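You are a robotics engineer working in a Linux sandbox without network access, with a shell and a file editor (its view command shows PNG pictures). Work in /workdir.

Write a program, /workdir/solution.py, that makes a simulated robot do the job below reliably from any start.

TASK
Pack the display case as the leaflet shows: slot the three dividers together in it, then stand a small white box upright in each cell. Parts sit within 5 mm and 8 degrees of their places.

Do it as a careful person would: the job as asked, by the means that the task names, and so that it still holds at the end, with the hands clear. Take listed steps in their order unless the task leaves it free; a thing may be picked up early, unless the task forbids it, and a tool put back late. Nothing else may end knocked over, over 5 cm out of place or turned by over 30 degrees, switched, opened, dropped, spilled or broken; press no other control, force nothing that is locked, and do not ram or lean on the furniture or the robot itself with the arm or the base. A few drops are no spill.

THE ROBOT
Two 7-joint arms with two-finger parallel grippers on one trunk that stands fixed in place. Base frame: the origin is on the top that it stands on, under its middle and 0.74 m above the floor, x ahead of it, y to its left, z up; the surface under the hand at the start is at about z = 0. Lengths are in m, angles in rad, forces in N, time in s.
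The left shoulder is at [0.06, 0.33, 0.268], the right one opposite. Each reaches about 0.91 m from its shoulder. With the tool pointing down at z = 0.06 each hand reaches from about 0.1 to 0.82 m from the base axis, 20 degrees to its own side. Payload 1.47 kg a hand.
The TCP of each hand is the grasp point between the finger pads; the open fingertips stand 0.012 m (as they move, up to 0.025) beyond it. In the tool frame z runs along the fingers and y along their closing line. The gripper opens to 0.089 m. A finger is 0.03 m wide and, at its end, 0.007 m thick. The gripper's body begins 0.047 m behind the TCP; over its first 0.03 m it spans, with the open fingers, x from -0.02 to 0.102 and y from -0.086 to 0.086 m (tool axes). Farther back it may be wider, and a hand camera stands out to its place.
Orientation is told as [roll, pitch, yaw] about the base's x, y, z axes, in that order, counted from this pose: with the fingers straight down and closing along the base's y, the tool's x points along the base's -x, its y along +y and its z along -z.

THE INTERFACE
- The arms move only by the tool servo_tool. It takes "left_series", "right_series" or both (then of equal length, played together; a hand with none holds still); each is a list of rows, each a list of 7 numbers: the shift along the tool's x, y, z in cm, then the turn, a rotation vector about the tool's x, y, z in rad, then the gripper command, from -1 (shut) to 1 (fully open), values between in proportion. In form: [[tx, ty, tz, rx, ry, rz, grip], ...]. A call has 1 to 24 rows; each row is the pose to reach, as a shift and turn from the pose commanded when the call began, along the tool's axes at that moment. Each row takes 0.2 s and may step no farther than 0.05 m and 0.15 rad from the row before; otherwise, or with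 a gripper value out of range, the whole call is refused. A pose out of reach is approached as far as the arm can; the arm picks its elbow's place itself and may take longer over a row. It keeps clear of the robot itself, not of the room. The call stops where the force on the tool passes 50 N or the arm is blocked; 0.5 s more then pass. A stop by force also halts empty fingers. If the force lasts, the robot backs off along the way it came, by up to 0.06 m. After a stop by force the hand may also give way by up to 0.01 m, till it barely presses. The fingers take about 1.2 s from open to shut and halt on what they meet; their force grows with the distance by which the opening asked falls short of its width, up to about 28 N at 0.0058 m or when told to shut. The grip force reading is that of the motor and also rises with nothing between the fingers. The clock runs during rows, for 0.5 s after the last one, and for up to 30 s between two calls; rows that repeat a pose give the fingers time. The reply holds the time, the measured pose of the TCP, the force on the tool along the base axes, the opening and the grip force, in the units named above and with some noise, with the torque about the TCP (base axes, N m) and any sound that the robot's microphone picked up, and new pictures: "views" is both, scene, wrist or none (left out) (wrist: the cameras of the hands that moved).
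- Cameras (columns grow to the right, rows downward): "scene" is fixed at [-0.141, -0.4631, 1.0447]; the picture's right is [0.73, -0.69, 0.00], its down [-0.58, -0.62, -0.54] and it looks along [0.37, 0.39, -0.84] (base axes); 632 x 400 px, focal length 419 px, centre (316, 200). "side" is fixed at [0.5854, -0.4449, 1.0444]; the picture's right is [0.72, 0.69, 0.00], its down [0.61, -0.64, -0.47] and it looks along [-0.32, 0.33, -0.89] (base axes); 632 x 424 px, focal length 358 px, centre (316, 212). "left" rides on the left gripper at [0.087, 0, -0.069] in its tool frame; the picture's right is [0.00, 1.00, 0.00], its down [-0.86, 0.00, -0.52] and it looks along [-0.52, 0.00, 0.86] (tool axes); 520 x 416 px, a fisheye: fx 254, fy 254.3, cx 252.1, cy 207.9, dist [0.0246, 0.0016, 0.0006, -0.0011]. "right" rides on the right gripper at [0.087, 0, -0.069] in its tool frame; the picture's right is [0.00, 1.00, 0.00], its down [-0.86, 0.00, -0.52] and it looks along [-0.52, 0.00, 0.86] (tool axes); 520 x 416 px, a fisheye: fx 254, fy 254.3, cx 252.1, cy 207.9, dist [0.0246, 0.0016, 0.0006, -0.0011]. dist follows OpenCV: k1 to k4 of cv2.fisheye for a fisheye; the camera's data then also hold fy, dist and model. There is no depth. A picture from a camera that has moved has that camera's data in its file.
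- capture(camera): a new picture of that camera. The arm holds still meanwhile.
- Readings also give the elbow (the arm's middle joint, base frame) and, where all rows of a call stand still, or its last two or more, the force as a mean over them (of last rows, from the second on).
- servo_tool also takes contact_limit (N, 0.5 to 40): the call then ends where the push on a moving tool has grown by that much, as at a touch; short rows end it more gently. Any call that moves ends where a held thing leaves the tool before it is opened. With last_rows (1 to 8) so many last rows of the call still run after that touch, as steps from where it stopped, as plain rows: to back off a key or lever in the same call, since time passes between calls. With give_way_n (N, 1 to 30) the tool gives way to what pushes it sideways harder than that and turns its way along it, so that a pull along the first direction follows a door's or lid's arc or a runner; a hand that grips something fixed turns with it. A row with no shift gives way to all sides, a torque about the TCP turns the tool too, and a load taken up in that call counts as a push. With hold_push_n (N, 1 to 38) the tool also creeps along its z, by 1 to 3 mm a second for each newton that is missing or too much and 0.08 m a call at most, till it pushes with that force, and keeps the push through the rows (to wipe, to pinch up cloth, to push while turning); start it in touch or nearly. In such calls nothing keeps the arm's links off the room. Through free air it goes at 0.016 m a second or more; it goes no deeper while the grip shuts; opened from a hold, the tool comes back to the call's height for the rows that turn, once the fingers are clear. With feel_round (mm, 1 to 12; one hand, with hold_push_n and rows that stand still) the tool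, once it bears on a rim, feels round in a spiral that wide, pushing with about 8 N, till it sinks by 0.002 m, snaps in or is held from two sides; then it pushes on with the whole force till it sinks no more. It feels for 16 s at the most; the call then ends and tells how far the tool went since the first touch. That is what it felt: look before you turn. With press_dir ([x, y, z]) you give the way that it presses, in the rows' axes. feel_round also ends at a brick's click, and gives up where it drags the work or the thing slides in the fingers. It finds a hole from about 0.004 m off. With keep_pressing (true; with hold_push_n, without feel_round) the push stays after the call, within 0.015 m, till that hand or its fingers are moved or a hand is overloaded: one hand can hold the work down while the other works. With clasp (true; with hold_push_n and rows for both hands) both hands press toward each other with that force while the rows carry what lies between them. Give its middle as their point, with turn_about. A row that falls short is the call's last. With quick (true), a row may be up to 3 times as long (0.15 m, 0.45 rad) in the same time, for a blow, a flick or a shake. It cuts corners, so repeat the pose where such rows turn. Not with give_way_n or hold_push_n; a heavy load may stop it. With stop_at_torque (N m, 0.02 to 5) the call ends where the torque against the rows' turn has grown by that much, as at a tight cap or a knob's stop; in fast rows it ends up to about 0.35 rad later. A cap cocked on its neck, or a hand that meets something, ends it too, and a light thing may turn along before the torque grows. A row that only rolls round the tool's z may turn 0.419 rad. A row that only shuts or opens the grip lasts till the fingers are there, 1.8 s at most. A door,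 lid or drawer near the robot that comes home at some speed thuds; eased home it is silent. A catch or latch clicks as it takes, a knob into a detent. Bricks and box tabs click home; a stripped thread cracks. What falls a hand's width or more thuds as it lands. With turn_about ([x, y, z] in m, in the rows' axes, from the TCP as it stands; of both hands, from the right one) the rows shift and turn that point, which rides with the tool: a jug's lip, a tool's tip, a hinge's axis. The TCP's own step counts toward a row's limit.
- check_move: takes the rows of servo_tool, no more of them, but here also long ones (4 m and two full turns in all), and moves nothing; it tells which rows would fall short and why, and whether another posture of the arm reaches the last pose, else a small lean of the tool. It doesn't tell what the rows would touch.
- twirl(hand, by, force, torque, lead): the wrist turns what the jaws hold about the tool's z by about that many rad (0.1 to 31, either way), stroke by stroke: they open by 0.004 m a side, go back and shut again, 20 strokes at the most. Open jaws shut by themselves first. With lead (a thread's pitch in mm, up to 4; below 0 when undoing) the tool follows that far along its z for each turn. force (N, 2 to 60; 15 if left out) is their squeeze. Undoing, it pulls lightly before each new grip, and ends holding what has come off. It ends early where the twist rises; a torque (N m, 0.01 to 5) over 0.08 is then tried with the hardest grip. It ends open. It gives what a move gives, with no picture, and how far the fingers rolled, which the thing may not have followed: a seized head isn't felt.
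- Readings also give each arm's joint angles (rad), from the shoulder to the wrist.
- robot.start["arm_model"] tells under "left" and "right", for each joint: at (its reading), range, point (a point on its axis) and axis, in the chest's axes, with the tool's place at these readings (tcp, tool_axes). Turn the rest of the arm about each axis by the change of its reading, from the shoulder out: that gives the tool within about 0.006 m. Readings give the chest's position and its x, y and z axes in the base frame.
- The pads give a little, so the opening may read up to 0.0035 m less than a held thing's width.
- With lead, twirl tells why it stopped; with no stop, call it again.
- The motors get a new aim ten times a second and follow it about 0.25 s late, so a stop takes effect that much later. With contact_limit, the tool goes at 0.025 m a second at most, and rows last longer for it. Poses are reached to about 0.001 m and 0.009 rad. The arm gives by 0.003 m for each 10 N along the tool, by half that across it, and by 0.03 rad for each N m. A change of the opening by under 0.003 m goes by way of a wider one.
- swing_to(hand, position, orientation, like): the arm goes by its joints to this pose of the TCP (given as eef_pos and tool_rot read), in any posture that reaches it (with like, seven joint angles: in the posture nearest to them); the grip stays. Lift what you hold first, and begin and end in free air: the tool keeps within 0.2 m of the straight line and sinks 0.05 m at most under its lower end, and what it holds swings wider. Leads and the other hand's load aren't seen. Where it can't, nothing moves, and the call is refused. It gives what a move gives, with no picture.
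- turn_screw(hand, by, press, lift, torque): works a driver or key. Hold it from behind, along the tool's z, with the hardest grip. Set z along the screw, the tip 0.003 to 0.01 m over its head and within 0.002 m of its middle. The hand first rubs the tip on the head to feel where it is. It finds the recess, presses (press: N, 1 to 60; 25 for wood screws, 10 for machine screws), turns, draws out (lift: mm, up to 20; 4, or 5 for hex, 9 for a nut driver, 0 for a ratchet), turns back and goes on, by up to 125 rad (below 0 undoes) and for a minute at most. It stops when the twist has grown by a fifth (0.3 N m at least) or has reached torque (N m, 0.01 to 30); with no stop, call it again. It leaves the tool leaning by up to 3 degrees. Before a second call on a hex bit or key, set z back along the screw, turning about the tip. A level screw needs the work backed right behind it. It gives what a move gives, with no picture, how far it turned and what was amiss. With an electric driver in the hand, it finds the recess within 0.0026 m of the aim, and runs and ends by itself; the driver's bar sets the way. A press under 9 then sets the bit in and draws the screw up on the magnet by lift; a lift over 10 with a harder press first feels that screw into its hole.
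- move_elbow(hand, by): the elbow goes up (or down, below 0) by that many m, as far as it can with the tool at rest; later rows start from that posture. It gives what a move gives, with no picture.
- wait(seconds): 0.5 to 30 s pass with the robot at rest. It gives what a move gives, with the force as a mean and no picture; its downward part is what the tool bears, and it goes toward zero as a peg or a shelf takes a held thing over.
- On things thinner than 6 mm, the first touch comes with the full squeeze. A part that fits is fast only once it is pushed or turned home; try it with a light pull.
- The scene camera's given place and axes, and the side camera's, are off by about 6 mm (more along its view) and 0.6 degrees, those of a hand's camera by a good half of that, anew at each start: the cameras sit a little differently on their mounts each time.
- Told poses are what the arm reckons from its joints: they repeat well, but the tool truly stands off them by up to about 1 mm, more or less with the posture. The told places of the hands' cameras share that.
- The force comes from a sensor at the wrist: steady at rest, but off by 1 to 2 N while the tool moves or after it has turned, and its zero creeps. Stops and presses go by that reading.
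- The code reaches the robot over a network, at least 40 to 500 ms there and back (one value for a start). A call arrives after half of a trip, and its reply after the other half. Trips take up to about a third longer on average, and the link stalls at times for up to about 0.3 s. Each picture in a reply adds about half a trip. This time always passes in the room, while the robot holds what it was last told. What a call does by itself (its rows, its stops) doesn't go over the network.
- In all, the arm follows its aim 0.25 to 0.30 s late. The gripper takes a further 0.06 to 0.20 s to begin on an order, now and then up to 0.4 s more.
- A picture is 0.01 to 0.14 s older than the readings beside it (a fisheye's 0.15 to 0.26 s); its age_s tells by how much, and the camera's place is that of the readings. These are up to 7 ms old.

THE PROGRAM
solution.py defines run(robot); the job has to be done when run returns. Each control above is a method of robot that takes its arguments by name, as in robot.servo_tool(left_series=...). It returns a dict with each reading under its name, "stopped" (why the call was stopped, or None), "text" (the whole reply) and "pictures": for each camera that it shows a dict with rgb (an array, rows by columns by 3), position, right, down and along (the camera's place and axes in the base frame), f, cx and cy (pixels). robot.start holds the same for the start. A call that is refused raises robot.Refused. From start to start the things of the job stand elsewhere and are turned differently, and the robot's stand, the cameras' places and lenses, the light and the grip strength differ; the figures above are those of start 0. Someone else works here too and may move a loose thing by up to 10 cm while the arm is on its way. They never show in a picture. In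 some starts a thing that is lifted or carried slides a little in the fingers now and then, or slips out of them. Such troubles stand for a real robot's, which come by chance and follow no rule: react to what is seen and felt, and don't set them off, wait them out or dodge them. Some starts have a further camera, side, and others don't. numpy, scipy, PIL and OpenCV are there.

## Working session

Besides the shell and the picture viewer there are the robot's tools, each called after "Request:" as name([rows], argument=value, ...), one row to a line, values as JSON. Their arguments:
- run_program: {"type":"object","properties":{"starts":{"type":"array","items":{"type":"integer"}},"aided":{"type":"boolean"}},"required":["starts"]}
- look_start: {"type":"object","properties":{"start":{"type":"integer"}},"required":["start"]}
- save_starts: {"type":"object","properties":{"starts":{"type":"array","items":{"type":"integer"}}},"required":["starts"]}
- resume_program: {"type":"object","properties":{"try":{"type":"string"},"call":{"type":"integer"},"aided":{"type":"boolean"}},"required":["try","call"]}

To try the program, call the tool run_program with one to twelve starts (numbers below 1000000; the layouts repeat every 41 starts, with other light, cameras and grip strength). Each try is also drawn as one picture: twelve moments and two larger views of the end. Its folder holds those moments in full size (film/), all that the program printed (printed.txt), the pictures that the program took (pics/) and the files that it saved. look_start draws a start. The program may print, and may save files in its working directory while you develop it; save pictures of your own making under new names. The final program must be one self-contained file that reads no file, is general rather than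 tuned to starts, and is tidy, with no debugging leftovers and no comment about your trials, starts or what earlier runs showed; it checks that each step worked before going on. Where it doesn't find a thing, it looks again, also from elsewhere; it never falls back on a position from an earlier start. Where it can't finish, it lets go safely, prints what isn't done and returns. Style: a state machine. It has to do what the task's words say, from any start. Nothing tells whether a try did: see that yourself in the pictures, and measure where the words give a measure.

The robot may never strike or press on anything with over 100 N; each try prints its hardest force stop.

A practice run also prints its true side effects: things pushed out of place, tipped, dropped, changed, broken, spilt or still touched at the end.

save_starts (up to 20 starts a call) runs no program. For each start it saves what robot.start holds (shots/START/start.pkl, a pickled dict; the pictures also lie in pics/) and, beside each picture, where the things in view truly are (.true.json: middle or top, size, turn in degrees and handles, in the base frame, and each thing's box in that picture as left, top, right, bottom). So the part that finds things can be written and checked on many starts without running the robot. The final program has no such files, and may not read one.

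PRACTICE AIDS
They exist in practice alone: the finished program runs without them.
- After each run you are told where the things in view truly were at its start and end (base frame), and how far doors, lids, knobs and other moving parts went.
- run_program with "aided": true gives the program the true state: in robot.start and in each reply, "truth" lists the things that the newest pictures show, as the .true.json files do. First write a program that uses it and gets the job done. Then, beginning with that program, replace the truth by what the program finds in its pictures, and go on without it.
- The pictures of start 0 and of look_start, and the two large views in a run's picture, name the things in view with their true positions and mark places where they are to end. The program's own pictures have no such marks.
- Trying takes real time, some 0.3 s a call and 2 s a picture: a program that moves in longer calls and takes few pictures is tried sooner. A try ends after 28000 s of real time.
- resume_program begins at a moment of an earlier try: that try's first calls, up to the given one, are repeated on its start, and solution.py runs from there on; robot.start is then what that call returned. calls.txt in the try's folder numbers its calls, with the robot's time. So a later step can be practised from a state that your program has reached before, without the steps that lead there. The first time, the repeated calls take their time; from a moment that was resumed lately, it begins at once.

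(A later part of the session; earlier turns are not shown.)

```bash
cd /workdir/dev; sed -n 328,620p p5_job.py
```

```text
        return self.find_fallen

    def find_fallen(self):
        """Seeks a missing part, however it lies, in the latest views."""
        if self.part in self.bench.things or self.part.kind not in self.missing:
            self.part = Thing(self.missing[0], np.eye(4))
        found = [self.finder(self.part, pair).search() for pair in zip(self.views, self.views[1:])]
        pose, rating = max(found, key=lambda result: result[1], default=(None, 0))
        if rating < LEAST_RATING / 2:
            return self.take_stock
        self.part.pose, self.part.astray = pose, True
        self.bench.things.append(self.part)
        return self.examine

    def examine(self):
        """Measures from near by how the part lies."""
        part, views = self.part, []
        for arm in sorted(self.arms, key=lambda arm: np.linalg.norm(arm.shoulder - part.middle) - 0.15 * (arm is self.arm)):
            if len(views) < 3:
                self.use(arm)
                arm.asked_opening = FULL_OPENING
                views += self.look_round(part.middle, *((6, 0.26) if part in self.doubted else (4, 0.30)))
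        expected, rating = part.pose, 0
        if views:
            part.pose, rating = self.finder(part, views).follow(expected)
            if apart(expected, part.pose)[0] < 0.08 and self.remeasure_neighbours(views):
                part.pose, rating = self.finder(part, views).follow(part.pose)
        if rating < LEAST_RATING:
            self.bench.things.remove(part)
            return self.take_stock
        return self.judge if apart(expected, part.pose)[0] < 0.08 else self.examine

    def judge(self):
        """Tells a part that has landed in a place, or stands as it should, from one that has to be rescued."""
        part, vacant = self.part, [place for place in self.places if not place.part]
        for self.place in vacant:
            if self.place.kind == part.kind and sits_at(part, self.goal_of(self.place), 0.02):
                return self.revisit
        self.place = vacant[0]
        stood = standing(part.kind, (*part.middle[:2], yaw_of(part.pose))).pose
        if sits_at(part, stood, 0.004) and self.bench.case.distance(part.middle) > 0:
            part.pose, part.astray = stood, False
        if self.missing and self.surveys < len(SURVEYS):
            return self.find_fallen
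        return self.rescue if part.astray and part.kind == self.place.kind else self.choose

    # states: getting a fallen part back

    def rescue(self):
        """Takes the part as it lies if a hand can; else tips it up, slides it away or makes room round it."""
        part, plans = self.part, Rescue(self.bench, self.part)
        self.rescues += 1
        self.remedy = plans.seizure(part.pose, self.barred)
        if self.remedy:
            return self.seize
        in_the_way = self.bench.case.distance(carry(part.pose, part.skin()) * (1, 1, 0.1)).min() < 0
        if not in_the_way and part not in self.put_off:
            self.put_off.add(part)
            if any(not other.astray for other in self.bench.all(part.kind, packed=False)):
                return self.choose
        self.remedy = plans.tipping(part.pose, self.barred) or plans.freeing_slide(self.barred)
        self.transfer = None if self.remedy else self.clearing()
        if self.transfer:
            self.part = self.transfer.part
            self.barred.add(self.part)
            return self.approach
        self.remedy = self.remedy or plans.tipping(part.pose, self.barred, hands=1) or plans.slide_inward(self.barred)
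        if self.remedy:
            return self.tip_up if isinstance(self.remedy, Tipping) else self.slide
        if not self.barred and part in self.doubted:
            print(f"No hand can get at the fallen {part.kind}.")
            return self.finish
        self.barred.clear()
        self.doubted.add(part)
        return self.examine

    def seize(self):
        way, part = self.remedy, self.part
        self.use(way.arm)
        self.barred.add(way.key)
        if not self.come_down(self.arm, part.pose @ way.reach, way.opening):
            return self.rescue
        if way.first:
            self.straddle(way)
        self.arm.set_opening(width_in(part, way.grasp) - 0.017)     # if they miss, the fingers catch nothing else
        self.arm.hold = Hold(part, inverse(part.pose) @ self.arm.pose if way.first else way.grasp)
        return self.ease_up if way.skew > SPAN_ROLL else self.lift_out

    def ease_up(self):
        """A part that is pinched askew while it rests on something only turns into line as the fingers rise."""
        arm, before = self.arm, np.inf
        while not arm.holds and arm.hold.width < arm.opening < before - 0.0004:
            before = arm.opening
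            arm.move(shifted(arm.aim, 0.018 * UP), step=0.003, contact_limit=15)
        return self.lift_out

    def lift_out(self):
        """A part that stands cocked in the case is first pushed straight, or it would take the case along."""
        arm, part = self.arm, self.part
        self.check_grip()
        self.use(arm)
        foot = part.half * (-np.sign(part.pose[2, 0]), 0, -1)
        if tilt_of(part.pose) < 0.3 and self.bench.case.distance(carry(part.pose, foot) + 0.005 * UP) < 0:
            straight = upright(carry(part.pose, foot), yaw_of(part.pose)) @ frame(-foot)
            arm.move(straight @ arm.hold.grasp, step=0.004, contact_limit=INSERTION_FORCE)
        for rise in (0.025, 0.075):
            arm.move(shifted(arm.aim, rise * UP), step=0.005, contact_limit=15)
            self.check_grip()
        self.raise_part()
        return self.regrasp

    def tip_up(self):
        """Raises one end of a lying box; a box that only slides holds the fingers back instead of pushing them on."""
        way = self.remedy
        self.barred.add(way.key)
        back, _, up = self.stroke(way.arm, *way.stroke()) @ way.hinge[:3, :3]
        if up < 2 or back > 0.15 * up:
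            raise Setback("the box has not risen")
        self.part.pose = way.outcome(self.part.pose, RAISED)
        return self.push_upright if way.grasp is None else self.catch

    def catch(self):
        """The other hand takes the raised end, lightly as long as the first one presses on the box."""
        part, grasp, presser, self.arm = self.part, self.remedy.grasp, self.arm, self.arm.other
        if not self.come_down(self.arm, part.pose @ grasp, FULL_OPENING):
            raise Setback(f"the {self.arm.name} arm does not get to the raised box")
        self.arm.set_opening(width_in(part, grasp) - 0.001)
        presser.withdraw()
        self.arm.set_opening(0)
        self.arm.hold = Hold(part, grasp)
        return self.lift_out

    def push_upright(self):
        """With no second hand in reach: pushes the foot of the raised box under it."""
        self.arm.move(shifted(self.arm.aim, -FOLLOW_THROUGH * UP), step=0.004, contact_limit=STROKE_FORCE)
        self.arm.withdraw()
        return self.examine

    def slide(self):
        way, part = self.remedy, self.part
        self.barred |= {spot_of(part.pose), spot_of(way.outcome(part.pose))}
        self.use(way.arm)
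        if way.pressing:
            self.stroke(way.arm, way.start, way.end)
        elif self.come_down(way.arm, way.start, 0):
            way.arm.move(way.end, step=0.004, contact_limit=TOUCH)
        way.arm.withdraw()
        part.pose = way.outcome(part.pose)
        return self.examine

    def regrasp(self):
        """Gets a known grasp: a divider is measured in the hand, a box stood down as upright as can be."""
        if self.part.kind != "box":
            return self.show
        self.use(self.arm)
        self.part.astray, grasp = True, self.arm.hold.grasp
        for turn in map(quarter_turn, (0, 1, -1, 2)):
            self.transfer = slant_of(turn @ grasp) < MOST_SLANT and self.relay(self.part, [(self.arm, grasp, 0)], turn)
            if self.transfer:
                return self.bring
        return self.lay_aside

    def show(self):
        """Holds the divider up to the other hand's camera, to measure how it sits in the fingers."""
        arm, part, hold = self.arm, self.part, self.arm.hold
        self.step_aside(arm.other)
        pose = tool_pose((0, 0, 0), 0.5 * arm.side) @ inverse(hold.grasp)
        self.present([shifted(pose, (x, 0.03 * arm.side, SHOWING_HEIGHT) - pose[:3, 3]) for x in (0.33, 0.27, 0.39)])
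        arm.other.asked_opening = FULL_OPENING
        views = []
        for distance, turn in itertools.product((0.23, 0.28), (0.9, 0.05, 0.5)):
            pose = view_pose(part.middle, -arm.side * (np.pi / 2 - turn), -0.85, distance)
            if len(views) < 2 and self.travel(arm.other, pose):
                views.append(arm.other.look())
        self.check_grip()
        if views:
            pose, rating = self.finder(part, views).refine(arm.pose @ hold.possible_poses())
            if rating > LEAST_RATING:
                hold.correct(inverse(arm.pose) @ pose)
        self.transfer = arm not in self.barred and suits_packing(part, hold.grasp) and self.onward(arm, hold.grasp)
        return self.level if self.transfer else self.hand_over

    def hand_over(self):
        """The other hand takes the divider by its top, or by an end if there is no room at the top."""
        giver, taker, part = self.arm, self.arm.other, self.part
        plans, given = Rescue(self.bench, part), giver.hold.grasp
        options = sorted(plans.takeovers(given), key=lambda option: option[1] + 10 * (not self.onward(taker, option[0])))
        for taken, _ in options:
            pose = plans.meeting(giver, given, taken)
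            if pose is not None:
                break
        else:
            return self.lay_aside
        self.step_aside(taker)
        self.present([pose])
        taker.asked_opening = approach_opening(part)
        waiting = backed_off(part.pose @ taken, STANDOFF)
        if not self.travel(taker, waiting):
            return self.lay_aside
        if taker.move(part.pose @ taken, step=0.004, contact_limit=TOUCH):
            taker.set_opening(0)
        if not taker.grips(width_in(part, taken)):
            taker.set_opening(approach_opening(part))
            taker.move(waiting, step=0.01)
            raise Setback(f"the {taker.name} hand did not get hold of the {part.kind}")
        self.arm, taker.hold, giver.hold = taker, Hold(part, taken), None
        self.barred -= {giver, taker}
        giver.set_opening(giver.opening + 0.016)
        giver.move(backed_off(giver.aim, STANDOFF), step=0.008)
        self.check_grip()
        return self.show

    def level(self):
        """Turns the divider upright and takes note of its pattern, as after an ordinary grip."""
        self.use(self.arm)
        self.check_grip()
        self.present([upright(self.part.middle, yaw_of(self.part.pose))])
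        self.arm.hold.watch(self.arm.look())
        return self.bring

    def lay_aside(self):
        """Puts down a part that cannot be passed on, to take it in another way."""
        self.put_down()
        return self.search

    def remeasure_case(self):
        """The free hand looks whether the case has moved."""
        self.misses = 0
        self.step_aside(self.arm)
        self.check_grip()
        self.arm.other.asked_opening = FULL_OPENING
        views, case = self.look_at_case(self.arm.other), self.bench.case
        hiders = [thing for thing in self.bench.things if thing is not case]
        trials = [copy.copy(case), *(thing for _, thing in find("case", views, [], 1, 0.2))]
        if views:
            change = max(trials, key=lambda trial: calibrate(views, trial, hiders, 0 * CAMERA_SPREADS)).pose @ inverse(case.pose)
            for thing in self.bench.packing:
                thing.pose = change @ thing.pose
        return self.regrasp

    def finish(self):
        """The last state: lets go, clears the hands away and tells what is not done."""
        try:
            if self.arm.holds:
                self.put_down()
            for arm in self.arms:
                self.let_go(arm)
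            for arm in self.arms:
                self.park(arm)
        except (Setback, self.robot.Refused) as setback:
            print(f"Setback: {setback}")
        undone = [place.name for place in self.places if not place.part]
        print("Not in place: " + ", ".join(undone) + "." if undone else "The case is packed.")

    # moves

    def use(self, arm):
        """One arm works; the other waits behind the bench's edge."""
        self.park(arm.other)
        self.arm = arm

    def park(self, arm):
        if arm.parked:
            return
        if arm.other.parked and not arm.may_swing(arm.aim):
            self.travel(arm, arm.gate_to(arm.aim))
        if not arm.may_swing(arm.aim):
            self.step_aside(arm)
        tangled = not arm.may_swing(arm.aim)
        if tangled and not arm.hold and arm.aim[2, 3] > SHOWING_HEIGHT - 0.03:
            self.step_aside(arm.other)
            arm.swing(arm.aside)
        if not self.travel(arm, arm.parking):
            raise Setback(f"the {arm.name} arm cannot get out of the way")

    def step_aside(self, arm):
        if not arm.parked:
            self.travel(arm, arm.aside)

    def travel(self, arm, end):
        """Takes the hand, with what it holds, to `end` by a clear way; tells whether it got there."""
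        if not np.isfinite(arm.strain(end)):
            return False
        if not arm.hold and arm.may_swing(arm.aim) and arm.may_swing(end) and arm.swing(end):
            return True
        if arm.parked:
            arm.swing(arm.gate_to(end) if arm.other.parked else arm.aside)
        path = next(filter(arm.can_follow, self.routes(arm, arm.aim, end, arm.hold)), None)
        if path is None or not arm.move(*path, step=0.048):
            return False
        if not arm.hold and arm.other.parked and np.abs(arm.elbow_up(end) - arm.joints).max() > 0.35:
            arm.swing(end)
        return True
```

```bash
cd /workdir/dev; cat p4b_fallen.py; grep -n "class Hold" p*.py
```

```text
# ------------------------------------------------------------------------------ parts in any pose
# Trial poses are rated by how much they explain of what the known things leave unexplained
# in the views, and are then improved by small random changes.

SLANTS = 8                  # classes of direction for the edges in a picture
BLURS = (7, 3, 1)           # pixels, from the rough search to the fine one
COLOUR_WEIGHTS = (1, 0.6, 0.3)
LEAST_RATING = 0.3          # of a part that is seen from near by
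BAND = (0.017, 0.040)       # the heights of the pink band on a box's two faces


def edge_maps(rgb):
    """For each slant, how clearly (0 to 1) each pixel lies on the crest of an edge with that slant."""
    shade = cv2.GaussianBlur(np.log(rgb + 12), (0, 0), 1.1)
    gradients = (cv2.Sobel(shade, -1, 1, 0) + 1j * cv2.Sobel(shade, -1, 0, 1)) / 8
    gradient = np.sqrt(np.mean(gradients ** 2, axis=-1))
    size, angle = np.abs(gradient), np.angle(gradient)
    rows, columns = np.indices(size.shape, np.float32)
    beside = [cv2.remap(size, columns + s * np.cos(angle), rows + s * np.sin(angle), cv2.INTER_LINEAR) for s in (-1, 1)]
    crest = ramp(size, 0.008, 0.03) * (size >= np.maximum(*beside))
    return [crest * ramp(np.abs(wrap(angle - np.pi * (k / SLANTS + 0.5), np.pi)), 0.55, 0.25) for k in range(SLANTS)]


class Evidence:
    """What a view shows of a part's colour, and of edges, that the known solids do not account for."""

    def __init__(self, view, kind, solids, case):
        self.view, rays = view, view.rays()
        solids = solids + [Thing("arm", frame(ball[:3]), size=(1.8 * ball[3],) * 3) for ball in view.robot_balls]
        self.depth, owners, sketch = self.draw(rays, view.eye, solids)
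        x, y, _ = np.moveaxis(view.eye + rays * self.depth[..., None], -1, 0)
        beyond = (x < BENCH_FRONT) | (x > case.middle[0] + BOARD_BEHIND_CASE) | (np.abs(y - case.middle[1]) > BENCH_BESIDE_CASE)
        shown = cv2.erode((view.clear > 1.5).astype(np.float32), np.ones((7, 7)))
        self.depth = self.depth * shown
        rgb = view.blurred(1).rgb
        if kind == "box":
            fits = ramp(rgb[..., 2] / rgb[..., 0], 1.17, 1.05) * (1 - brownness(rgb)) * ramp(rgb[..., 0], 35, 55)
            alike = [solid.kind not in (*CARDS, "lining") for solid in solids]
        else:
            fits = brownness(rgb)
            alike = [solid.kind in (*CARDS, "lining", "leaflet") for solid in solids]
        explained = cv2.dilate(np.float32(np.array([*alike, False])[owners] | beyond), np.ones((5, 5)))
        gain = (fits * (1 - 0.85 * explained) - 1.2 * (1 - fits)) * shown
        edges = [seen * shown * (1 - cv2.dilate(known, np.ones((7, 7))))
                 for seen, known in zip(edge_maps(view.rgb), edge_maps(sketch))]
        near_colour = cv2.dilate(fits, np.ones((7, 7)))
        self.gains = [cv2.GaussianBlur(gain, (0, 0), blur / 2) for blur in BLURS]
        self.edges = [np.float16([np.minimum(cv2.GaussianBlur(edge * near_colour, (0, 0), blur) * 2.5 * blur, 1)
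                                  for edge in edges]) for blur in BLURS]

    @staticmethod
    def draw(rays, eye, solids):
        """Along each ray: the distance to the first solid, its number, and a colour for its face."""
        depth = eye[2] / np.maximum(-rays[..., 2], 0.01)
        owners, sketch = np.full(depth.shape, -1), np.zeros(rays.shape, np.float32)
        palettes = np.exp(np.random.default_rng(0).uniform(3, 7, (len(solids), 3, 3)))
        for number, solid in enumerate(solids):
            way = solid.middle - eye
            near = np.nonzero(rays @ way > np.sqrt(max(way @ way - solid.half @ solid.half, 0)))
            distances, faces = solid.entry(eye, rays[near])
            first = distances < depth[near]
            pixels = tuple(index[first] for index in near)
            depth[pixels], owners[pixels], sketch[pixels] = distances[first], number, palettes[number, faces[first]]
        return depth, owners, sketch

    def cells(self, points):
        """The pixels that show the points, as places, rows and columns, and whether the points are in sight."""
        pixels = self.view.pixels(points)
        columns, rows = np.moveaxis(np.clip(pixels + 0.5, 0, np.array(self.depth.shape[::-1]) - 1).astype(int), -1, 0)
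        seen = np.sum((points - self.view.eye) ** 2, axis=-1) < (self.depth[rows, columns] + 0.004) ** 2
        return pixels, rows, columns, seen & (rows > 0)

    def rate(self, shape, poses, level):
        """How well the part's bulk and its edges agree with the view, for each of the poses."""
        axes, middles = poses[:, :3, :3], poses[:, None, :3, 3]
        bulk, tails, heads = (points @ np.swapaxes(axes, 1, 2) + middles for points in (shape.bulk, shape.tails, shape.heads))
        eyes = (self.view.eye - middles) @ axes
        _, rows, columns, seen = self.cells(bulk)
        colour = (self.gains[level][rows, columns] * seen).mean(axis=1) * (0.15 + np.abs(unit(eyes[:, 0])) @ shape.areas)
        pixels, rows, columns, seen = self.cells(tails)
        way = self.view.pixels(heads) - pixels
        slants = np.rint(np.arctan2(way[..., 1], way[..., 0]) * SLANTS / np.pi).astype(int) % SLANTS
        seen &= ((eyes - shape.tails) * shape.sides).max(axis=-1) > 0
        return COLOUR_WEIGHTS[level] * colour + 1.5 * (self.edges[level][slants, rows, columns] * seen).mean(axis=1, dtype=float)


class Shape:
    """Points in a part's bulk, and short pieces of its edges with the sides from which they show."""

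    def __init__(self, kind, spacing):
        x, y, z = self.half = np.array(SIZES[kind]) / 2 - (kind == "box") * BOX_ROUNDING / 2
        self.areas = np.array([y * z, x * z, x * y]) / (x * z)
        counts = np.ceil(self.half / spacing * 1.4).astype(int)
        self.bulk = lattice(*[(np.arange(count) + 0.5) / count * 2 - 1 for count in counts]) * self.half
        if kind == "box":
            corners = lattice((-x, x), (-y, y), (-z, z))
            lines = [(a, b) for a, b in itertools.combinations(corners, 2) if np.sum(a != b) == 1]
        else:
            low = x if kind == "long divider" else x - TAB
            lines = [(-x, z, x, z), (-low, -z, low, -z)]
            lines += [line for s in (-1, 1) for line in ((s * x, z, s * x, 0), (s * low, 0, s * low, -z))]
            lines += 2 * ([(0, 0, 0, -z)] if kind == "long divider" else [(s, 0, s, z) for s in (-ROW_PITCH / 2, ROW_PITCH / 2)])
            lines = [((a, side, b), (c, side, d)) for a, b, c, d in lines for side in (-y, y)]
        marks = [mark for start, end in lines for mark in marks_along(None, start, end, spacing)]
        self.tails = np.array([mark.middle for mark in marks])
        self.heads = self.tails + 0.002 * np.array([mark.along for mark in marks])
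        self.sides = np.sign(self.tails) * np.isclose(np.abs(self.tails), self.half) * (1 if kind == "box" else (0, 1, 0))


class Finder:
    """Finds one part of a kind, however it lies, in a few views."""

    def __init__(self, kind, views, solids, case):
        self.kind, self.random = kind, np.random.default_rng(len(views))
        self.evidence = [Evidence(view, kind, solids, case) for view in views]
        self.shapes = [Shape(kind, spacing) for spacing in (0.04, 0.028, 0.012)]

    def rate(self, poses, level):
        return np.concatenate([np.mean([each.rate(self.shapes[level], chunk, level) for each in self.evidence], axis=0)
                               for chunk in np.array_split(poses, 1 + len(poses) // 2000)])

    def guesses(self, count):
        """Poses at rest round the spots where the views agree on something unexplained."""
        spots = lattice(np.arange(-0.05, 0.75, 0.02), np.arange(-0.9, 0.9, 0.02), np.arange(0.005, 0.17, 0.02))
        votes = np.zeros(len(spots))
        for each in self.evidence:
            _, rows, columns, seen = each.cells(spots)
            votes += seen * (np.maximum(each.gains[0][rows, columns], -0.5) + each.edges[0][:, rows, columns].max(axis=0))
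        spots = self.random.choice(spots[np.argsort(-votes)[:250]], count)
        turns = Rotation.from_quat(self.random.normal(size=(count, 4))).as_euler("ZXY")
        flat = self.random.random(count) < 0.25
        turns[flat, 1:] = np.round(turns[flat, 1:] / (np.pi / 2)) * np.pi / 2
        poses = frames(spots, Rotation.from_euler("ZXY", turns).as_rotvec())
        half = self.shapes[0].half
        poses = poses @ frames(self.random.uniform(-0.6, 0.6, (count, 3)) * half, np.zeros((count, 3)))
        lowest = np.abs(poses[:, 2, :3]) @ half
        poses[:, 2, 3] = np.clip(poses[:, 2, 3], lowest, lowest + 0.12)
        return poses

    def climb(self, poses, level, keep, rounds, tries):
        """Improves the `keep` best of the poses by slides along, and turns about, the part's edges."""
        half, scores = self.shapes[0].half, self.rate(poses, level)
        best = np.argsort(-scores)[:keep]
        poses, scores = poses[best], scores[best]
        count = len(poses) * tries
        for stride in np.geomspace(0.004, 0.0008, rounds) * BLURS[level]:
            moves = self.random.normal(0, stride, (count, 6)) * (self.random.random((count, 6)) < 0.35)
            pivots = self.random.integers(-1, 2, (count, 3)) * half
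            changes = frames(pivots + moves[:, :3], moves[:, 3:] / (0.07, 0.12, 0.12)) @ frames(-pivots, 0 * pivots)
            trials = np.repeat(poses, tries, axis=0) @ changes
            results = self.rate(trials, level)
            winners = results.reshape(-1, tries).argmax(axis=1) + tries * np.arange(len(poses))
            better = results[winners] > scores
            poses[better], scores[better] = trials[winners[better]], results[winners[better]]
        return poses[np.argsort(-scores)]

    def either_way(self, poses):
        return np.concatenate([poses, poses @ frame(rotvec=(np.pi, 0, 0))])

    def search(self):
        """The best pose anywhere in the views, and its rating."""
        poses = self.climb(self.guesses(24000), 0, 600, 8, 6)
        return self.refine(self.climb(poses, 0, 160, 14, 8))

    def follow(self, pose, loyalty=0.0):
        """The best pose next to `pose`, unless one elsewhere is better by more than `loyalty`; and its rating."""
        near, anywhere = self.polish(pose[None]), self.search()
        return anywhere if anywhere[1] > max(near[1] + loyalty, LEAST_RATING) else near

    def refine(self, poses):
        """The best pose near the given ones, and its rating."""
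        poses = self.climb(self.either_way(poses), 1, 100, 16, 10)
        return self.polish(self.climb(self.either_way(poses), 2, 6, 16, 16))

    def polish(self, poses):
        pose = self.climb(poses, 2, 1, 12, 60)[0]
        if self.kind == "box":
            pose = max((pose @ quarter_turn(count) for count in range(4)), key=self.band)
        return pose, self.rate(pose[None], 2)[0]

    def band(self, pose):
        """How much pinker a box at `pose` is where its band would be than lower down; in doubt it stands upright."""
        total = 0.6 * pose[2, 2]
        for each, side in itertools.product(self.evidence, (-1, 1)):
            points = lattice(np.linspace(-0.045, 0.045, 10), [side * SIZES["box"][1] / 2], np.linspace(*BAND, 4))
            points = carry(pose, [points, points * (1, 1, -1)])
            upper, lower = pinkness(each.view.sample(points)[0])
            facing = max(0, side * unit(each.view.eye - points[0].mean(axis=0)) @ pose[:3, 1])
            total += facing * np.sum(np.clip(upper - lower, -0.15, 0.15) * each.cells(points)[3].all(axis=0))
        return total
p4_vision.py:431:class Hold:
```

```bash
cd /workdir/dev; sed -n 425,522p p4_vision.py; cat p2_arm.py
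```

```text
# ------------------------------------------------------------------------------ the part in the hand

SLIDE_LIMITS = (-0.009, -0.0015, -0.024, -0.25, -0.02), (0.009, 0.0015, 0.012, 0.25, 0.02)


class Hold:
    """A part in the fingers, watched for sliding by comparing its pattern with the picture of the grip."""

    def __init__(self, part, grasp):
        self.part, self.grasp, self.width = part, grasp, width_in(part, grasp)

    def possible_poses(self):
        """Poses in the tool frame to which the part may have slid between the pads."""
        slides = lattice(np.arange(-3, 4) * 0.005, [0], np.arange(-2, 6) * 0.005, [0], np.arange(-20, 21) * 0.06, [0])
        return frames(slides[:, :3], slides[:, 3:]) @ inverse(self.grasp)

    def correct(self, pose):
        """Takes over a measured pose in the tool frame, as far as the pads leave the part free."""
        if self.width == CARD:
            pose = turned_about(pose[:3, 3], np.cross(pose[:3, 1], (0, np.sign(pose[1, 1]), 0))) @ pose
            pose = shifted(pose, (0, -pose[1, 3], 0))
        self.grasp = inverse(pose)

    def watch(self, view):
        """Takes note of the pattern of the part, which is upright and pinched at its top."""
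        part = self.part
        part.pose = expected = view.tool @ inverse(self.grasp)
        measure(part, view, 0.004, [], (0.002, 0.002, 0.0002))
        if apart(part.pose, expected)[0] > 0.002:   # those were edges of something behind it
            part.pose = expected
        self.grasp = self.first_grasp = inverse(part.pose) @ view.tool
        x, _, z = part.half
        near = np.sign(self.grasp[0, 0])
        held_at = near * self.grasp[0, 3]
        if part.kind == "box":
            top = np.arange(held_at - 0.03, x - BOX_ROUNDING, 0.001)
            path = np.r_[lattice(top, [z]), lattice([x], np.arange(z - 0.01, -z + 0.015, -0.003))]
            across, self.stride, self.blur = np.linspace(-0.0215, 0.0215, 24), 0.003, 1.8
        else:
            path = lattice(np.arange(max(-x, held_at - 0.07), x + 0.009, 0.001), [z])
            across, self.stride, self.blur = (-0.001, 0, 0.001), 0.0015, 0.8
        self.points = np.array([[(near * along, side, height) for side in across] for along, height in path])
        self.shown = ((np.abs(path[:, 0] - held_at + 0.003) > 0.022) | (part.kind == "box"))[:, None, None]
        self.slide = np.zeros(5)
        self.pattern = self.patterns(view.blurred(self.blur), [self.slide])[0]

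    def slid(self, slide):
        """The part's pose in the tool frame after a shift (x, y, z) and a turn (y, z) round the pinch."""
        return inverse(self.first_grasp) @ frame(slide[:3]) @ turned_about(self.first_grasp[:3, 3], (0, *slide[3:]))

    def patterns(self, view, slides):
        """For each slide the fine detail, free of shadows, that the view shows where the part would be."""
        points = np.array([carry(view.tool @ self.slid(slide), self.points.reshape(-1, 3)) for slide in slides])
        colours = view.sample(points)[0].reshape(-1, *self.points.shape) + 8
        detail = np.log(colours.sum(axis=-1, keepdims=True))
        detail -= ndimage.gaussian_filter1d(detail, 3, axis=1)
        if self.part.kind == "box":
            detail = np.concatenate([detail, 2 * pinkness(colours)[..., None]], axis=-1)
            detail -= detail.mean(axis=2, keepdims=True)
            detail -= 0.7 * ndimage.gaussian_filter1d(detail, 5, axis=1)
        return unit((np.tanh(detail / 0.3) * self.shown).reshape(len(slides), -1))

    def polish(self, view, slide, scale):
        """Gauss-Newton steps from `slide`; gives the agreement and the slide that they end with."""
        for share in (0.5, 0.5, 0.3, 0.3, 0.2, 0.2, 0.1, 0.1, 0.1, 0.1):
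            probes = np.diag(scale * share)
            slopes = (self.patterns(view, slide + probes) - self.patterns(view, slide - probes)).T / 2
            step = np.linalg.lstsq(slopes, self.pattern - self.patterns(view, [slide])[0], rcond=None)[0] @ probes
            trials = np.clip(slide + np.outer((0, 0.5, 1, 2, 4), step), *SLIDE_LIMITS)
            agreements = self.patterns(view, trials) @ self.pattern
            slide = trials[agreements.argmax()]
        return agreements.max(), slide

    def update(self, view):
        """Finds how the part now sits in the fingers; gives how well its pattern agrees with that (up to 1)."""
        view = view.blurred(self.blur)
        unmoved = self.patterns(view, [self.slide])[0] @ self.pattern
        if unmoved > 0.85:
            return unmoved
        scale = self.stride * np.array([1, 0.6, 1, 20, 15])
        slides = lattice(*[np.arange(np.ceil(low / s), high // s + 1) * s for low, high, s in zip(*SLIDE_LIMITS, scale)])
        scores = np.concatenate([self.patterns(view, chunk) @ self.pattern
                                 for chunk in np.array_split(slides, 1 + len(slides) // 200)])
        results = [(unmoved, self.slide), self.polish(view, self.slide, scale)]
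        for _ in range(6):
            slide = slides[scores.argmax()]
            scores[np.all(np.abs(slides - slide) < 2.5 * scale, axis=1)] = -1
            results.append(self.polish(view, slide, scale))

        def doubt(result):
            """A slide is believed only if it explains the picture much better; parts slide down, not along."""
            along, _, _, pitch, _ = change = result[1] - self.slide
            return np.log(1.02 - result[0]) + 0.45 * change.any() + (along / 0.006) ** 2 + (pitch / 0.2) ** 2

        agreement, self.slide = min(results, key=doubt)
        self.grasp = inverse(self.slid(self.slide))
        return agreement

# ------------------------------------------------------------------------------ the arms

SWING_HEIGHT = 0.37
HAND_FLOOR = 0.19       # the lowest that any part of an empty hand travels


class Setback(Exception):
    """A step did not turn out as planned."""


def fingertip(opening):
    """How far the fingertips stand beyond the TCP; they swing on links 55 mm long."""
    return np.sqrt(0.055 ** 2 - (opening / 2 - 0.009) ** 2) - 0.030


def hand_balls(opening):
    """Balls (x, y, z, radius) in the tool frame that enclose the gripper, its camera and the wrist."""
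    tip = fingertip(opening)
    balls = [(0.087, 0, -0.069, 0.022), (0.055, 0, -0.105, 0.02), (-0.05, 0, -0.11, 0.03),
             (0, 0, -0.09, 0.045), (0, 0, -0.135, 0.05), (0, 0, -0.19, 0.048), (0, 0, -0.25, 0.055)]
    for side in (-1, 1):
        pad = opening / 2 + 0.004
        balls += [(x, side * pad, tip - z, 0.004) for x in (-0.011, 0, 0.011) for z in (0.004, 0.018, 0.032)]
        balls += [(0, side * (pad + 0.011), tip - 0.052, 0.015), (0, side * (pad + 0.018), tip - 0.072, 0.02)]
    return np.array(balls)


def placed_balls(pose, balls):
    return np.c_[carry(pose, balls[:, :3]), balls[:, 3]]


class Arm:
    """One arm: its readings, its kinematics and its moves in base-frame poses."""

    def __init__(self, robot, name, readings):
        self.robot, self.name, self.readings = robot, name, readings
        model = robot.start["arm_model"][name]
        chest = np.array(robot.start["chest position"])
        self.rest = np.array(model["at"])
        self.limits = np.array(model["range"])
        self.points = np.array(model["point"]) + chest
        self.axes = unit(np.array(model["axis"]))
        self.rest_tool = frame(model["tcp"] + chest)
        self.rest_tool[:3, :3] = np.transpose(model["tool_axes"])
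        self.shoulder = self.points[0]
        self.side = np.sign(self.shoulder[1])
        self.other = self.hold = None
        self.aim = self.pose
        self.asked_opening = FULL_OPENING
        self.camera_mount = inverse(self.pose) @ camera_pose(robot.start["pictures"][name])
        self.camera_error = np.zeros(7)     # shift, turn and relative error of the focal length
        self.parking = self.outward(2.15, 0.45, 0.42)
        self.aside = self.outward(0.4, 0.33, 0.43)  # on the way there, clear of the other hand
        self.parked_balls = self.link_balls(self.elbow_up(self.parking))

    def reading(self, what):
        return np.array(self.readings[f"{self.name}_{what}"])

    @property
    def pose(self):
        turn = Rotation.from_euler("xyz", self.reading("tool_rot")).as_rotvec()
        return frame(self.reading("eef_pos"), turn) @ HALF_TURN @ FINGERS_DOWN

    @property
    def joints(self):
        return self.reading("joint angles")

    @property
    def opening(self):
        return float(self.reading("width"))

    @property
    def parked(self):
        return apart(self.pose, self.parking)[0] < 0.02

    @property
    def holds(self):
        return bool(self.hold) and self.grips(self.hold.width)

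    def grips(self, width):
        return 0.85 * width - 0.0015 < self.opening < 1.22 * width + 0.001

    # kinematics

    def links(self, joints):
        """How each link is displaced from its place in the arm model."""
        pose, result = np.eye(4), []
        for point, axis, angle in zip(self.points, self.axes, joints - self.rest):
            turn = frame(rotvec=axis * angle)
            turn[:3, 3] = point - turn[:3, :3] @ point
            pose = pose @ turn
            result.append(pose)
        return np.array(result)

    def skeleton(self, joints):
        """The joints' points and axes, and the tool's pose."""
        links = self.links(joints)
        points = np.einsum("nij,nj->ni", links[:, :3, :3], self.points) + links[:, :3, 3]
        axes = np.einsum("nij,nj->ni", links[:, :3, :3], self.axes)
        return points, axes, links[-1] @ self.rest_tool

    def solve(self, pose, joints):
        """Joint angles near `joints` that put the tool at `pose`, or None."""
        for _ in range(60):
            points, axes, tool = self.skeleton(joints)
            error = np.r_[pose[:3, 3] - tool[:3, 3], 0.3 * rotvec_of(pose @ inverse(tool))]
            if np.linalg.norm(error) < 1e-3:
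                return joints
            jacobian = np.r_[np.cross(axes, tool[:3, 3] - points).T, 0.3 * axes.T]
            for _ in range(2):
                step = jacobian.T @ np.linalg.solve(jacobian @ jacobian.T + 1e-4 * np.eye(6), error)
                at_limit = np.where(step > 0, joints >= self.limits[:, 1], joints <= self.limits[:, 0])
                jacobian = jacobian * ~at_limit
            joints = np.clip(joints + step / max(1.0, np.abs(step).max() / 0.25), *self.limits.T)
        return None

    def azimuth(self, position):
        return np.arctan2(position[1] - self.shoulder[1], position[0] - self.shoulder[0])

    def outward(self, angle, radius, z, lean=0.0):
        """The pose at `radius` from the arm's column, by `angle` to its own side, with the camera outside."""
        heading = self.side * angle
        return tool_pose((*(self.shoulder[:2] + radius * np.array([np.cos(heading), np.sin(heading)])), z), heading, lean)

    def gate_to(self, pose):
        """The pose near `pose` at which a swing from or to the parking place ends."""
        gate = self.outward(np.clip(self.side * self.azimuth(pose[:3, 3]), -1.0, 2.1), 0.33, SWING_HEIGHT + 0.02)
        return gate @ frame(rotvec=(0, 0, -np.clip(self.span_and_roll(pose)[1], -1.5, 1.5)))

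    def span_and_roll(self, pose):
        """With the elbow up: the distance from shoulder to wrist, and the camera's turn from outward."""
        reach = pose[:3, 3] - WRIST_LENGTH * pose[:3, 2] - self.shoulder
        x, y, z = reach @ pose[:3, :3]
        return np.hypot(np.hypot(x, y) - WRIST_OFFSET, z), np.arctan2(y, x)

    def strain(self, pose):
        """0 for an easy pose, growing toward the limits of the arm, infinite beyond them."""
        span, roll = self.span_and_roll(pose)
        shares = np.array([(span - 0.57) / 0.068, (0.19 - span) / 0.062, (abs(roll) - 2.0) / 0.8])
        return np.inf if shares.max() > 1 else np.sum(np.maximum(shares, 0) ** 2)

    def elbow_up(self, pose):
        """The joint angles for `pose` with the elbow high."""
        _, roll = self.span_and_roll(pose)
        azimuth = self.azimuth(pose[:3, 3] - WRIST_LENGTH * pose[:3, 2])
        return self.solve(pose, np.array([-self.side * azimuth, -0.2, 0, 2.1, 0, 1.24, self.side * roll]))

    def link_balls(self, joints):
        """Balls that enclose the column, the upper arm and the forearm; the first three never move."""
        points, axes, _ = self.skeleton(joints)
        axes = -self.side * axes
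        shoulder, upper, elbow, wrist = points[1], points[2], points[3], points[5]
        along = unit(upper - shoulder)
        back = axes[4] * np.sign(axes[4] @ (elbow - wrist))
        balls = [(*shoulder[:2], z, 0.05) for z in (0.05, 0.11, 0.17)]
        balls += [(*(shoulder + along * s), 0.055) for s in (0, 0.13, 0.2)]
        balls += [(*(shoulder + along * s + axes[1] * 0.075), 0.055) for s in (0, 0.06, 0.12)]
        balls += [(*elbow, 0.06), (*(elbow - axes[3] * 0.07), 0.055)]
        balls += [(*(wrist + back * 0.27 - axes[3] * 0.04), 0.055)]
        balls += [(*(wrist + back * s), 0.05) for s in (0, 0.13, 0.2)]
        balls += [(*(wrist + back * s - axes[5] * 0.05), 0.045) for s in (0, 0.07)]
        return np.array(balls)

    def balls(self):
        return np.r_[self.link_balls(self.joints), placed_balls(self.pose, hand_balls(self.opening))]

    # moves

    def rows(self, poses):
        grip = 2 * self.asked_opening / FULL_OPENING - 1
        rows, turn = [], np.zeros(3)
        for pose in poses:
            step = inverse(self.aim) @ pose
            short = rotvec_of(step)
            turn = min(short, short - 2 * np.pi * unit(short), key=lambda option: np.linalg.norm(option - turn))
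            rows.append(np.r_[100 * step[:3, 3], turn, grip].tolist())
        return {f"{self.name}_series": rows}

    def note(self, reply, aim):
        """Takes in a reply; tells whether the tool got to `aim`."""
        self.readings.update(reply)
        distance, angle = apart(aim, self.pose)
        arrived = not reply["stopped"] and distance < 0.005 and angle < 0.04
        self.aim = between(self.pose, aim, 0.7) if arrived else self.pose
        return arrived

    def move(self, *poses, step=0.04, rest=0, **options):
        """Goes through `poses` in straight lines; tells whether the tool got to the last one."""
        path, previous = [], self.aim
        for pose in poses:
            distance, angle = apart(previous, pose)
            count = max(1, int(np.ceil(max(distance / step, angle / min(0.13, 5 * step)))))
            path += [between(previous, pose, (k + 1) / count) for k in range(count)]
            previous = pose
        path += [previous] * rest
        for first in range(0, len(path), 24):
            part = path[first:first + 24]
            if not self.note(self.robot.servo_tool(**self.rows(part), **options), part[-1]):
                return False
        return True

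    def settle(self, pose):
        """Trims away what the tool still lacks of `pose`."""
        for _ in range(3):
            distance, angle = apart(self.pose, pose)
            if distance < 0.0005 and angle < 0.004:
                return
            self.aim = self.pose
            self.move(pose, step=0.01, rest=1)

    def can_follow(self, poses):
        if len(poses) > 24:
            poses = poses[:2] + [poses[round(k)] for k in np.linspace(2, len(poses) - 2, 21)] + poses[-1:]
        return "fall short" not in self.robot.check_move(**self.rows(poses))["text"]

    def may_swing(self, pose):
        """Whether the pose is high and near enough for a swing, whose way is not known exactly."""
        near = np.linalg.norm(pose[:2, 3] - self.shoulder[:2]) < 0.46
        aside = self.side * pose[1, 3] > 0.42
        return pose[2, 3] > SWING_HEIGHT and near and slant_of(pose) < 0.8 and (aside or self.other.parked)

    def swing(self, pose):
        """Goes to `pose` by the joints, ending with the elbow up."""
        angles = Rotation.from_matrix((pose @ FINGERS_DOWN @ HALF_TURN)[:3, :3]).as_euler("xyz")
        joints = self.elbow_up(pose)
        if joints is None:
            return False
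        try:
            reply = self.robot.swing_to(hand=self.name, position=pose[:3, 3].tolist(),
                                        orientation=angles.tolist(), like=joints.tolist())
        except self.robot.Refused:
            return False
        return self.note(reply, pose)

    def set_opening(self, opening):
        self.asked_opening = float(np.clip(opening, 0, FULL_OPENING))
        self.move(self.aim)

    def withdraw(self):
        """Goes back along the fingers and then up, till the hand is clear of what stands on the bench."""
        balls = placed_balls(self.aim, hand_balls(self.opening))
        clear = self.aim[2, 3] + HAND_FLOOR - (balls[:, 2] - balls[:, 3]).min()
        if self.aim[2, 3] < clear - 0.01:
            self.move(backed_off(self.aim, 0.03), step=0.01)
            self.move(at_height(self.aim, max(clear, self.aim[2, 3])), step=0.025)

    def come_to_rest(self):
        self.readings.update(self.robot.wait(seconds=0.8))

    def look(self):
        self.come_to_rest()
        return View(self.robot.capture(camera=self.name)["pictures"][self.name], self)
```

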